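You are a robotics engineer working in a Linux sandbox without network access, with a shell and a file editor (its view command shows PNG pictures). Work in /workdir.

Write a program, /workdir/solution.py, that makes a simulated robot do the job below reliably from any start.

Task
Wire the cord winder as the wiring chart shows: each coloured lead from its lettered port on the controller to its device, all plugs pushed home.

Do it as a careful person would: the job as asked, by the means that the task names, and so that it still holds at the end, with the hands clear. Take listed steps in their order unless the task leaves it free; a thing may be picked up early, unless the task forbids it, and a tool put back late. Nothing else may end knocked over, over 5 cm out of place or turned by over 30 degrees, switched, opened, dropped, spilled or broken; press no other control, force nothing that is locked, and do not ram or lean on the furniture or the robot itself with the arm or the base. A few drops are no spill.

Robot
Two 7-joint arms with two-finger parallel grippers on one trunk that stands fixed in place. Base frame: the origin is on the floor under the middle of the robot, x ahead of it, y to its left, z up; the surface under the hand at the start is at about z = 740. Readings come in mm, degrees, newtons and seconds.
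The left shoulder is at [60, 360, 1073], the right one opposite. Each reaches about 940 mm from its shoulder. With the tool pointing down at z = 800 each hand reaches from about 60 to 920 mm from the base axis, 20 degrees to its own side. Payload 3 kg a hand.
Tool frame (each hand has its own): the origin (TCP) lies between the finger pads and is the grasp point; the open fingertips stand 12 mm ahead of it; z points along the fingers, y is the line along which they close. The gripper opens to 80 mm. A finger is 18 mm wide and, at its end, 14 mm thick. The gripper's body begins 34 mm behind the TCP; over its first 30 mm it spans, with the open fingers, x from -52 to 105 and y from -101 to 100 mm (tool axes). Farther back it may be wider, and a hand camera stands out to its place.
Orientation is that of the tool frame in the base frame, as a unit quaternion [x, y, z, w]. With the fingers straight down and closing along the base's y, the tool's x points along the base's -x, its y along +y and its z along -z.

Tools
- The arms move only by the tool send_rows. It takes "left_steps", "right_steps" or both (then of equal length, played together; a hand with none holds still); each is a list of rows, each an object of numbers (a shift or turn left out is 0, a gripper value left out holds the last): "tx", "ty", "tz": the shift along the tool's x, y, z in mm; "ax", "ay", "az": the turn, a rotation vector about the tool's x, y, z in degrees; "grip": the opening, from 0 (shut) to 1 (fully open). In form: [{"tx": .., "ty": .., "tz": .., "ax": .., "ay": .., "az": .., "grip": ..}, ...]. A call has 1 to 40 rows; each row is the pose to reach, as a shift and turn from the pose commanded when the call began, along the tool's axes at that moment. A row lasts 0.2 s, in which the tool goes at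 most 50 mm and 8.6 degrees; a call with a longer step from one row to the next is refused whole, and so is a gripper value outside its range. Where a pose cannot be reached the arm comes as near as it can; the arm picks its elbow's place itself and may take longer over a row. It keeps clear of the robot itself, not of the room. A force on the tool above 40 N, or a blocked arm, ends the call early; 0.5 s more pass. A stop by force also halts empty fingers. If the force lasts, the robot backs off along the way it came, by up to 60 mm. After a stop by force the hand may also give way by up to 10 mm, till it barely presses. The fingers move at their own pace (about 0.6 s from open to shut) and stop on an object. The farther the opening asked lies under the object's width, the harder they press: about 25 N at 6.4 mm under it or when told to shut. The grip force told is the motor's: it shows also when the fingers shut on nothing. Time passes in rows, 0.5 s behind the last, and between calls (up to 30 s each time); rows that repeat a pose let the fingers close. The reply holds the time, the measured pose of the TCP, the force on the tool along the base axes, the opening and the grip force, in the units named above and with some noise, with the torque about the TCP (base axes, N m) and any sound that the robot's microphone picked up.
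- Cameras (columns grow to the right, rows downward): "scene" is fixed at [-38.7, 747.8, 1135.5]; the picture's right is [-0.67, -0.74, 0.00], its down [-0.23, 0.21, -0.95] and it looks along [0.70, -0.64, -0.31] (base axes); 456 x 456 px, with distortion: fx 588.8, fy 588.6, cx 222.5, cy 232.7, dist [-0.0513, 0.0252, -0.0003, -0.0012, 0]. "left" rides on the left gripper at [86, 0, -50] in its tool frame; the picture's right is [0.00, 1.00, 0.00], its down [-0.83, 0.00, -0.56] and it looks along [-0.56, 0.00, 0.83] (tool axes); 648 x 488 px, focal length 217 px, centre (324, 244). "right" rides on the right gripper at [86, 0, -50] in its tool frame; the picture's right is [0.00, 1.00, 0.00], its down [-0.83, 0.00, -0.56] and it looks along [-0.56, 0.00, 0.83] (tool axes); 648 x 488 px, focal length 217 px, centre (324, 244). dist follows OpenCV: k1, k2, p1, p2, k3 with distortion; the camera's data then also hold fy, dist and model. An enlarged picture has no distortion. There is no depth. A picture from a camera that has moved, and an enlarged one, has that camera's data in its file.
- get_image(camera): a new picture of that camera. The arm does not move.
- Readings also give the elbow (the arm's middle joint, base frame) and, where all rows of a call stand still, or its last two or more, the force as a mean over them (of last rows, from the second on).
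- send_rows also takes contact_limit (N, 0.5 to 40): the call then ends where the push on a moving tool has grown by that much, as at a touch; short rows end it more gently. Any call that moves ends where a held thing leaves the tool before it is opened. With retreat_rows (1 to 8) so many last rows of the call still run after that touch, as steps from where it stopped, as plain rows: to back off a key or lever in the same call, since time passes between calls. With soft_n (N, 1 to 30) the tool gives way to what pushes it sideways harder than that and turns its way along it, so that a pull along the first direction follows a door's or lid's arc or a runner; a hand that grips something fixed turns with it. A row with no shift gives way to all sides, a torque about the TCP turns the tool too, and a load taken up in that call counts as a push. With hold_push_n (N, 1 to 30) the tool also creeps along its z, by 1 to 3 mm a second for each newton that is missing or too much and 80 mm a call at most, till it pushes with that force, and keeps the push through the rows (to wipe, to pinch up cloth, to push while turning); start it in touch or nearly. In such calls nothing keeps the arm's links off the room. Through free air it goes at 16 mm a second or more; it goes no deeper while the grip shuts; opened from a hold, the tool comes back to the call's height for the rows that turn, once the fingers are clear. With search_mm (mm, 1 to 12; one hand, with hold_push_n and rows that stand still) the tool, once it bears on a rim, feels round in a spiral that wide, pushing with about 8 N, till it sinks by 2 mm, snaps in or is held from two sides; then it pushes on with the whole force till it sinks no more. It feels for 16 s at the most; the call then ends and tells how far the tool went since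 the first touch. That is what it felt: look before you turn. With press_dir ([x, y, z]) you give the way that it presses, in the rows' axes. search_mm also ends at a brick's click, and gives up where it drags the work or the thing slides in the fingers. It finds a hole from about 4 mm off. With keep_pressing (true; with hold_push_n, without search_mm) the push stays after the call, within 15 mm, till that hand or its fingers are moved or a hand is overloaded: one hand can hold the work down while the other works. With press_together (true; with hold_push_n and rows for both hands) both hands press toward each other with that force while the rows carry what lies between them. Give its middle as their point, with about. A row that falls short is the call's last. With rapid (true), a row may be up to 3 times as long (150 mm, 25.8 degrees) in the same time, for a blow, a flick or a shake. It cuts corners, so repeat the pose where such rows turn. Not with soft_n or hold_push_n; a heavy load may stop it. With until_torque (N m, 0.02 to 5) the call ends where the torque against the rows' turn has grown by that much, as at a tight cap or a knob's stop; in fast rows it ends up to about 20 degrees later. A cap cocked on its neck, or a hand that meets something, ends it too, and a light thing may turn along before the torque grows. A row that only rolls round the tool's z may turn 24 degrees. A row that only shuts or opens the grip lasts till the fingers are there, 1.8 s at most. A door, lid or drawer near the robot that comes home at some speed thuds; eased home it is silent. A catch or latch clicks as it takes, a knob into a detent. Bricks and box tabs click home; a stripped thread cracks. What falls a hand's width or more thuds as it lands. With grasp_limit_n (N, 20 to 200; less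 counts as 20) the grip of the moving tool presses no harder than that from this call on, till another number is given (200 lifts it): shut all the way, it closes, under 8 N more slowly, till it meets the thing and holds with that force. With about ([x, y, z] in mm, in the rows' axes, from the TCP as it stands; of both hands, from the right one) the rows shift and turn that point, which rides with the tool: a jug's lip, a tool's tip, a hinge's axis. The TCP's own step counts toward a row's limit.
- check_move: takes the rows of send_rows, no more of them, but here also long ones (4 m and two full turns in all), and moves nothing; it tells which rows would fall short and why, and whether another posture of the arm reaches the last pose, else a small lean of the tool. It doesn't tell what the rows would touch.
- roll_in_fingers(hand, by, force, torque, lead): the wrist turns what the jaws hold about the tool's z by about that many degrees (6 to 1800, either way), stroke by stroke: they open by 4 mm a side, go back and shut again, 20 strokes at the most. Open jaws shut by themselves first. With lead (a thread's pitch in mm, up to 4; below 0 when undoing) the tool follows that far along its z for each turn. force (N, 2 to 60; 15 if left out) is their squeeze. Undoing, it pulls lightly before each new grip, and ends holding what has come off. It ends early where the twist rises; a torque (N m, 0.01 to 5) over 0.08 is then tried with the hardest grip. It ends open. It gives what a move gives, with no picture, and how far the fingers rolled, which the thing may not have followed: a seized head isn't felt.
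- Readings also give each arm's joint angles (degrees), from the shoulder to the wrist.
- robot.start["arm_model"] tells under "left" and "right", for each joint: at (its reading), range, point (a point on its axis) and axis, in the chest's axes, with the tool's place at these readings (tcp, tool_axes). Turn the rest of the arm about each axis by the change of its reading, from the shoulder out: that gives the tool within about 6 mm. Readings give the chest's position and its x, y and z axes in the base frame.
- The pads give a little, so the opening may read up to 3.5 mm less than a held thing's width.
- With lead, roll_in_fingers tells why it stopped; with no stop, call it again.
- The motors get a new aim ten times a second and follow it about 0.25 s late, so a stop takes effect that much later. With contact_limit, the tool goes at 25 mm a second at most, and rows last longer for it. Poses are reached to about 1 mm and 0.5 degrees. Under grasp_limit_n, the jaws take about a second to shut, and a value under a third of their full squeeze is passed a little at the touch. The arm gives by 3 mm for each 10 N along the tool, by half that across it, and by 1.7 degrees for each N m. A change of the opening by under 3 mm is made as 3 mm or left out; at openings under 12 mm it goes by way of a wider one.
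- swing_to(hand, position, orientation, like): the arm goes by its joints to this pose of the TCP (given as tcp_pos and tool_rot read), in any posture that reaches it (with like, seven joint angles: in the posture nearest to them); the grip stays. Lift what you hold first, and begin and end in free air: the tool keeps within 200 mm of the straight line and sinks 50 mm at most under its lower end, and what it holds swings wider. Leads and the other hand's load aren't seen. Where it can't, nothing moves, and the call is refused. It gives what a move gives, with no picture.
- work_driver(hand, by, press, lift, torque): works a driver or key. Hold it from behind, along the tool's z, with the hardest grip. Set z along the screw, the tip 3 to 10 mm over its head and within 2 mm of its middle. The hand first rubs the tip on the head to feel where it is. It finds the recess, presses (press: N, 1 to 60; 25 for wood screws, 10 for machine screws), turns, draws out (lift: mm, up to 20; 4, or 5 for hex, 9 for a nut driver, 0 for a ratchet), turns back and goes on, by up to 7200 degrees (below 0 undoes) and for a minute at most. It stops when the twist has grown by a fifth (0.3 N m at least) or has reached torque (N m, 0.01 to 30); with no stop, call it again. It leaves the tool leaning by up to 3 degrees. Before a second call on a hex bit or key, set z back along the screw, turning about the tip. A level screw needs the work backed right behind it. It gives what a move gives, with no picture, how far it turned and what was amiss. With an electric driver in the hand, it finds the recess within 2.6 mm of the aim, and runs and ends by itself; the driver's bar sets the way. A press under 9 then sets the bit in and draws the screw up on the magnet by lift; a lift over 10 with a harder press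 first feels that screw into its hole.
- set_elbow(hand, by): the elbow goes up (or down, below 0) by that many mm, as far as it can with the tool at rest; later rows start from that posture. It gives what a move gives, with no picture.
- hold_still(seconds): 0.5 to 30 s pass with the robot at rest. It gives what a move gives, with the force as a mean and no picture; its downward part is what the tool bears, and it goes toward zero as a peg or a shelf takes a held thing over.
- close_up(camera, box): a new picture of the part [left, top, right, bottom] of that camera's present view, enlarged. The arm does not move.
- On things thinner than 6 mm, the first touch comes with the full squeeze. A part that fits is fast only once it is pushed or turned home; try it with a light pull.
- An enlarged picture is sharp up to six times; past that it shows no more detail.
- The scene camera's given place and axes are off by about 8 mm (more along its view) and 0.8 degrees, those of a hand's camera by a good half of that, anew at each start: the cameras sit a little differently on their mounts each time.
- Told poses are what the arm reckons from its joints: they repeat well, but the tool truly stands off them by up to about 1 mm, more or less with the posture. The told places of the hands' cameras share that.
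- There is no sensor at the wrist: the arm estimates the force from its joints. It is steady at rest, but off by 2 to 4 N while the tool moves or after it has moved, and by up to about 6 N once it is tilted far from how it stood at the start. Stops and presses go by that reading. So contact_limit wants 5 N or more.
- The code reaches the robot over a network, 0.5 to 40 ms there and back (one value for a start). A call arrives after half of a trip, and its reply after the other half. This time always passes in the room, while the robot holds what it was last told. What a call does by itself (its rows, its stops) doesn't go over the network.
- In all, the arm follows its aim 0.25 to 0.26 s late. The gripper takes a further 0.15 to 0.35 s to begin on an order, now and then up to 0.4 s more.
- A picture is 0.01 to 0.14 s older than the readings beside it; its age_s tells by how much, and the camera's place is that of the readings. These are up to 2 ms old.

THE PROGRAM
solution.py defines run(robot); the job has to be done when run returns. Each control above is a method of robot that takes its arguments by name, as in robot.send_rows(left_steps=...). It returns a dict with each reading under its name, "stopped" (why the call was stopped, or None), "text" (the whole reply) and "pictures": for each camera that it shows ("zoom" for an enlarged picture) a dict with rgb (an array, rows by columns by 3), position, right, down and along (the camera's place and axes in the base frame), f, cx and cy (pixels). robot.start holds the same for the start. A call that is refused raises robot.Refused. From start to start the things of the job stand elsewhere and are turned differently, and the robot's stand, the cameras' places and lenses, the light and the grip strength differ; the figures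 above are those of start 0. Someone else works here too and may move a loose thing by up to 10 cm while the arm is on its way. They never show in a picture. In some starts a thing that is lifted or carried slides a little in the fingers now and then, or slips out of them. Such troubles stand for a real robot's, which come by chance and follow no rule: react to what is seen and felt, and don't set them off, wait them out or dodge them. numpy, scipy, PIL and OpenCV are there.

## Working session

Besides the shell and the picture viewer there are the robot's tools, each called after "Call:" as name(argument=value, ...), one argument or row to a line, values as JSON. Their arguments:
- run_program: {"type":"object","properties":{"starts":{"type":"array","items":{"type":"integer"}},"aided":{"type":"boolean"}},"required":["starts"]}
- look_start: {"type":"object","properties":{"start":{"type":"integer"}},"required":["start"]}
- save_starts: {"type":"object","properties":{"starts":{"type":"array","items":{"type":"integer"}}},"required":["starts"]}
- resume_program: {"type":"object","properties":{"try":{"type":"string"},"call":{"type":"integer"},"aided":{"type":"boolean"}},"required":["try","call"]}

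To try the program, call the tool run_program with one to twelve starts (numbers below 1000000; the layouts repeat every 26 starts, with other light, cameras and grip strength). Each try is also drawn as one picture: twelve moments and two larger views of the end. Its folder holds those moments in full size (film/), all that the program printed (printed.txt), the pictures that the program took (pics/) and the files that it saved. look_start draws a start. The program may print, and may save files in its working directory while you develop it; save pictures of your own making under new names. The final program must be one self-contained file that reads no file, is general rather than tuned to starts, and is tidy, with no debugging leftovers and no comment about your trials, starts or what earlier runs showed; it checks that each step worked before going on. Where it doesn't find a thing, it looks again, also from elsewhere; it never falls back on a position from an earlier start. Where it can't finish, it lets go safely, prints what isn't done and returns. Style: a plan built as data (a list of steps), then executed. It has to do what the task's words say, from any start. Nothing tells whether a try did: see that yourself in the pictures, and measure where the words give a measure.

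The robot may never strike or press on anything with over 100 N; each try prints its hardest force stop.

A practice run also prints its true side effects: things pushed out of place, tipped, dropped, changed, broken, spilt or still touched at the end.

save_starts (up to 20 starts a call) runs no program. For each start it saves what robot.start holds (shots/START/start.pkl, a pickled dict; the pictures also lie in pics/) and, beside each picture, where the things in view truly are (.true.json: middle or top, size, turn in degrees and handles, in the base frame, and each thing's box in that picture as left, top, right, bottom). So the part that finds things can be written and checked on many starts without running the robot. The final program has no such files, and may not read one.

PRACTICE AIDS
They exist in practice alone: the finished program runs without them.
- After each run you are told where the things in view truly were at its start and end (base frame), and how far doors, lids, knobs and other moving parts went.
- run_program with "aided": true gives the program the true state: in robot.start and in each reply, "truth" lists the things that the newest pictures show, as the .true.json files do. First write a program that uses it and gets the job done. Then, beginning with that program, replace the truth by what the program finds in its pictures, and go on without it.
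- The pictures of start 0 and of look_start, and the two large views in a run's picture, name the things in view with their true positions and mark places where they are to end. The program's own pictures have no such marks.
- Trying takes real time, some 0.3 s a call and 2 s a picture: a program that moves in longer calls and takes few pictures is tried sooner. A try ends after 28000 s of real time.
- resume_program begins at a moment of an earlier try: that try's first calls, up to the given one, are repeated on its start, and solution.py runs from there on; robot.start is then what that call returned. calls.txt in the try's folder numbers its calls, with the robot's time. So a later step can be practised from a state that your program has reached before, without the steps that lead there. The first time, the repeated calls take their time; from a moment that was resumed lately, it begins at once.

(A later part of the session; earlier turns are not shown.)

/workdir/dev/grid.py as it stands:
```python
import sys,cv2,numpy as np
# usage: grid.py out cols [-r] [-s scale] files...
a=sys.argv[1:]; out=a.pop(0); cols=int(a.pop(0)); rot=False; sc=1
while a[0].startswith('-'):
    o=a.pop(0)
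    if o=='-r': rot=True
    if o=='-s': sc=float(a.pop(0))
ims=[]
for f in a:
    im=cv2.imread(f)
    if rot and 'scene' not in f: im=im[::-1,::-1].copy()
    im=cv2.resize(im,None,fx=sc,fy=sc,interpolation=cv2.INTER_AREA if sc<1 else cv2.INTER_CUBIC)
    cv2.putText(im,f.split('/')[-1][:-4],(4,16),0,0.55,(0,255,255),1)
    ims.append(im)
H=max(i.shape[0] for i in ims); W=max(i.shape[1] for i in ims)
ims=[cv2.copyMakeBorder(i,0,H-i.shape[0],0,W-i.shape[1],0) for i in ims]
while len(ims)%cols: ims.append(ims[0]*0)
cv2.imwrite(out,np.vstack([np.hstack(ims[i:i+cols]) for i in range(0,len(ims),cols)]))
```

View /workdir/dev/g.png

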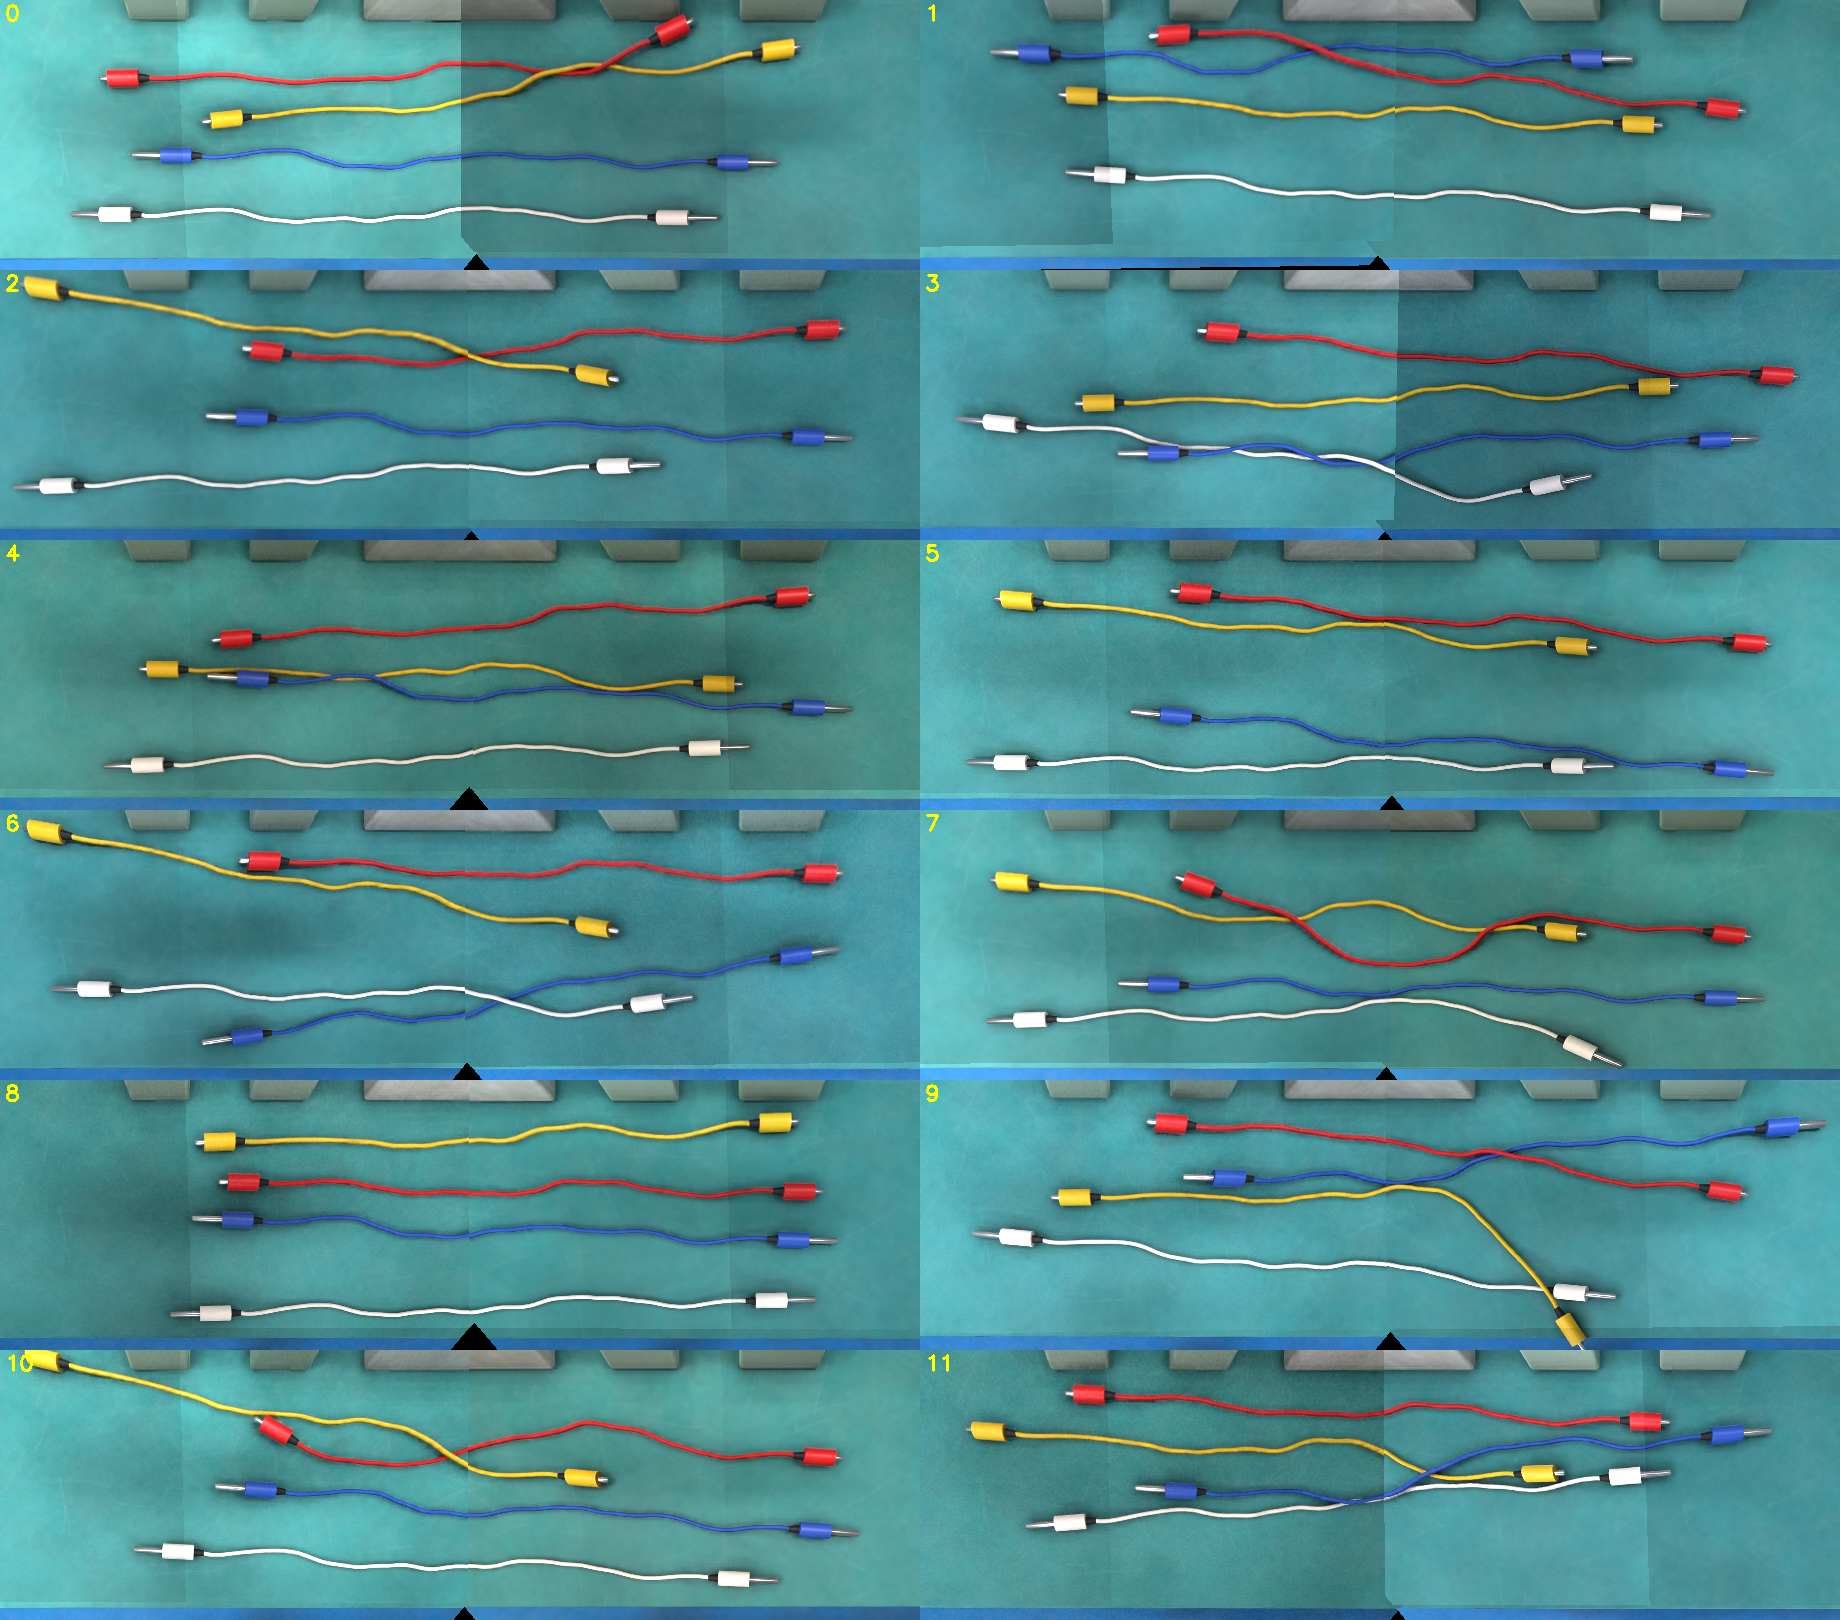

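```bash
cd /workdir && ls runs/013_start4/pics/*zoom.png | tr '\n' ' ' | sed 's#runs/013_start4/pics/##g'; grep -n "get_image\|close_up" runs/013_start4/calls.txt | awk -F: '{print $2}' | sed -n 20,34p | tr '\n' ';'; echo; ls runs/013_start1/pics/*zoom.png | tr '\n' ' ' | sed 's#runs/013_start1/pics/##g'
```

```text
049_zoom.png 056_zoom.png 077_zoom.png 084_zoom.png 104_zoom.png 122_zoom.png 130_zoom.png 150_zoom.png 160_zoom.png 186_zoom.png 196_zoom.png 215_zoom.png 222_zoom.png 243_zoom.png 249_zoom.png 268_zoom.png 291_zoom.png 307_zoom.png 328_zoom.png 343_zoom.png 350_zoom.png 366_zoom.png 393_zoom.png 399_zoom.png 400_zoom.png 401_zoom.png 402_zoom.png 403_zoom.png 404_zoom.png 78 130.6 s get_image;84 136.4 s close_up;93 156.2 s get_image;94 156.2 s get_image;99 164.1 s close_up;105 177.0 s close_up;117 195.7 s get_image;118 195.8 s get_image;123 204.1 s close_up;132 219.6 s close_up;149 248.3 s get_image;150 248.3 s get_image;155 256.9 s close_up;164 274.3 s close_up;176 301.3 s get_image;
050_zoom.png 058_zoom.png 082_zoom.png 102_zoom.png 119_zoom.png 126_zoom.png 144_zoom.png 151_zoom.png 170_zoom.png 187_zoom.png 194_zoom.png 218_zoom.png 224_zoom.png 248_zoom.png 256_zoom.png 273_zoom.png 280_zoom.png 298_zoom.png 313_zoom.png 319_zoom.png 335_zoom.png 342_zoom.png 356_zoom.png 357_zoom.png 358_zoom.png 359_zoom.png 360_zoom.png 361_zoom.png 362_zoom.png 
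```

```bash
cd /workdir && P=runs/013_start4/pics; Q=runs/013_start1/pics; R=runs/013_start3/pics; ls $P | grep -E "^14[0-9]_.*png" | tr '\n' ' '; ls $Q | grep -E "^1[78][0-9]_.*png" | tr '\n' ' '; python dev/grid.py dev/g.png 3 -r -s 0.7 $P/14*_left.png $P/150_zoom.png $R/383_zoom.png $Q/18*_left.png $Q/187_zoom.png $R/349_zoom.png
```

```text
143_left.png 144_right.png 170_zoom.png 181_left.png 182_right.png 187_zoom.png 
```

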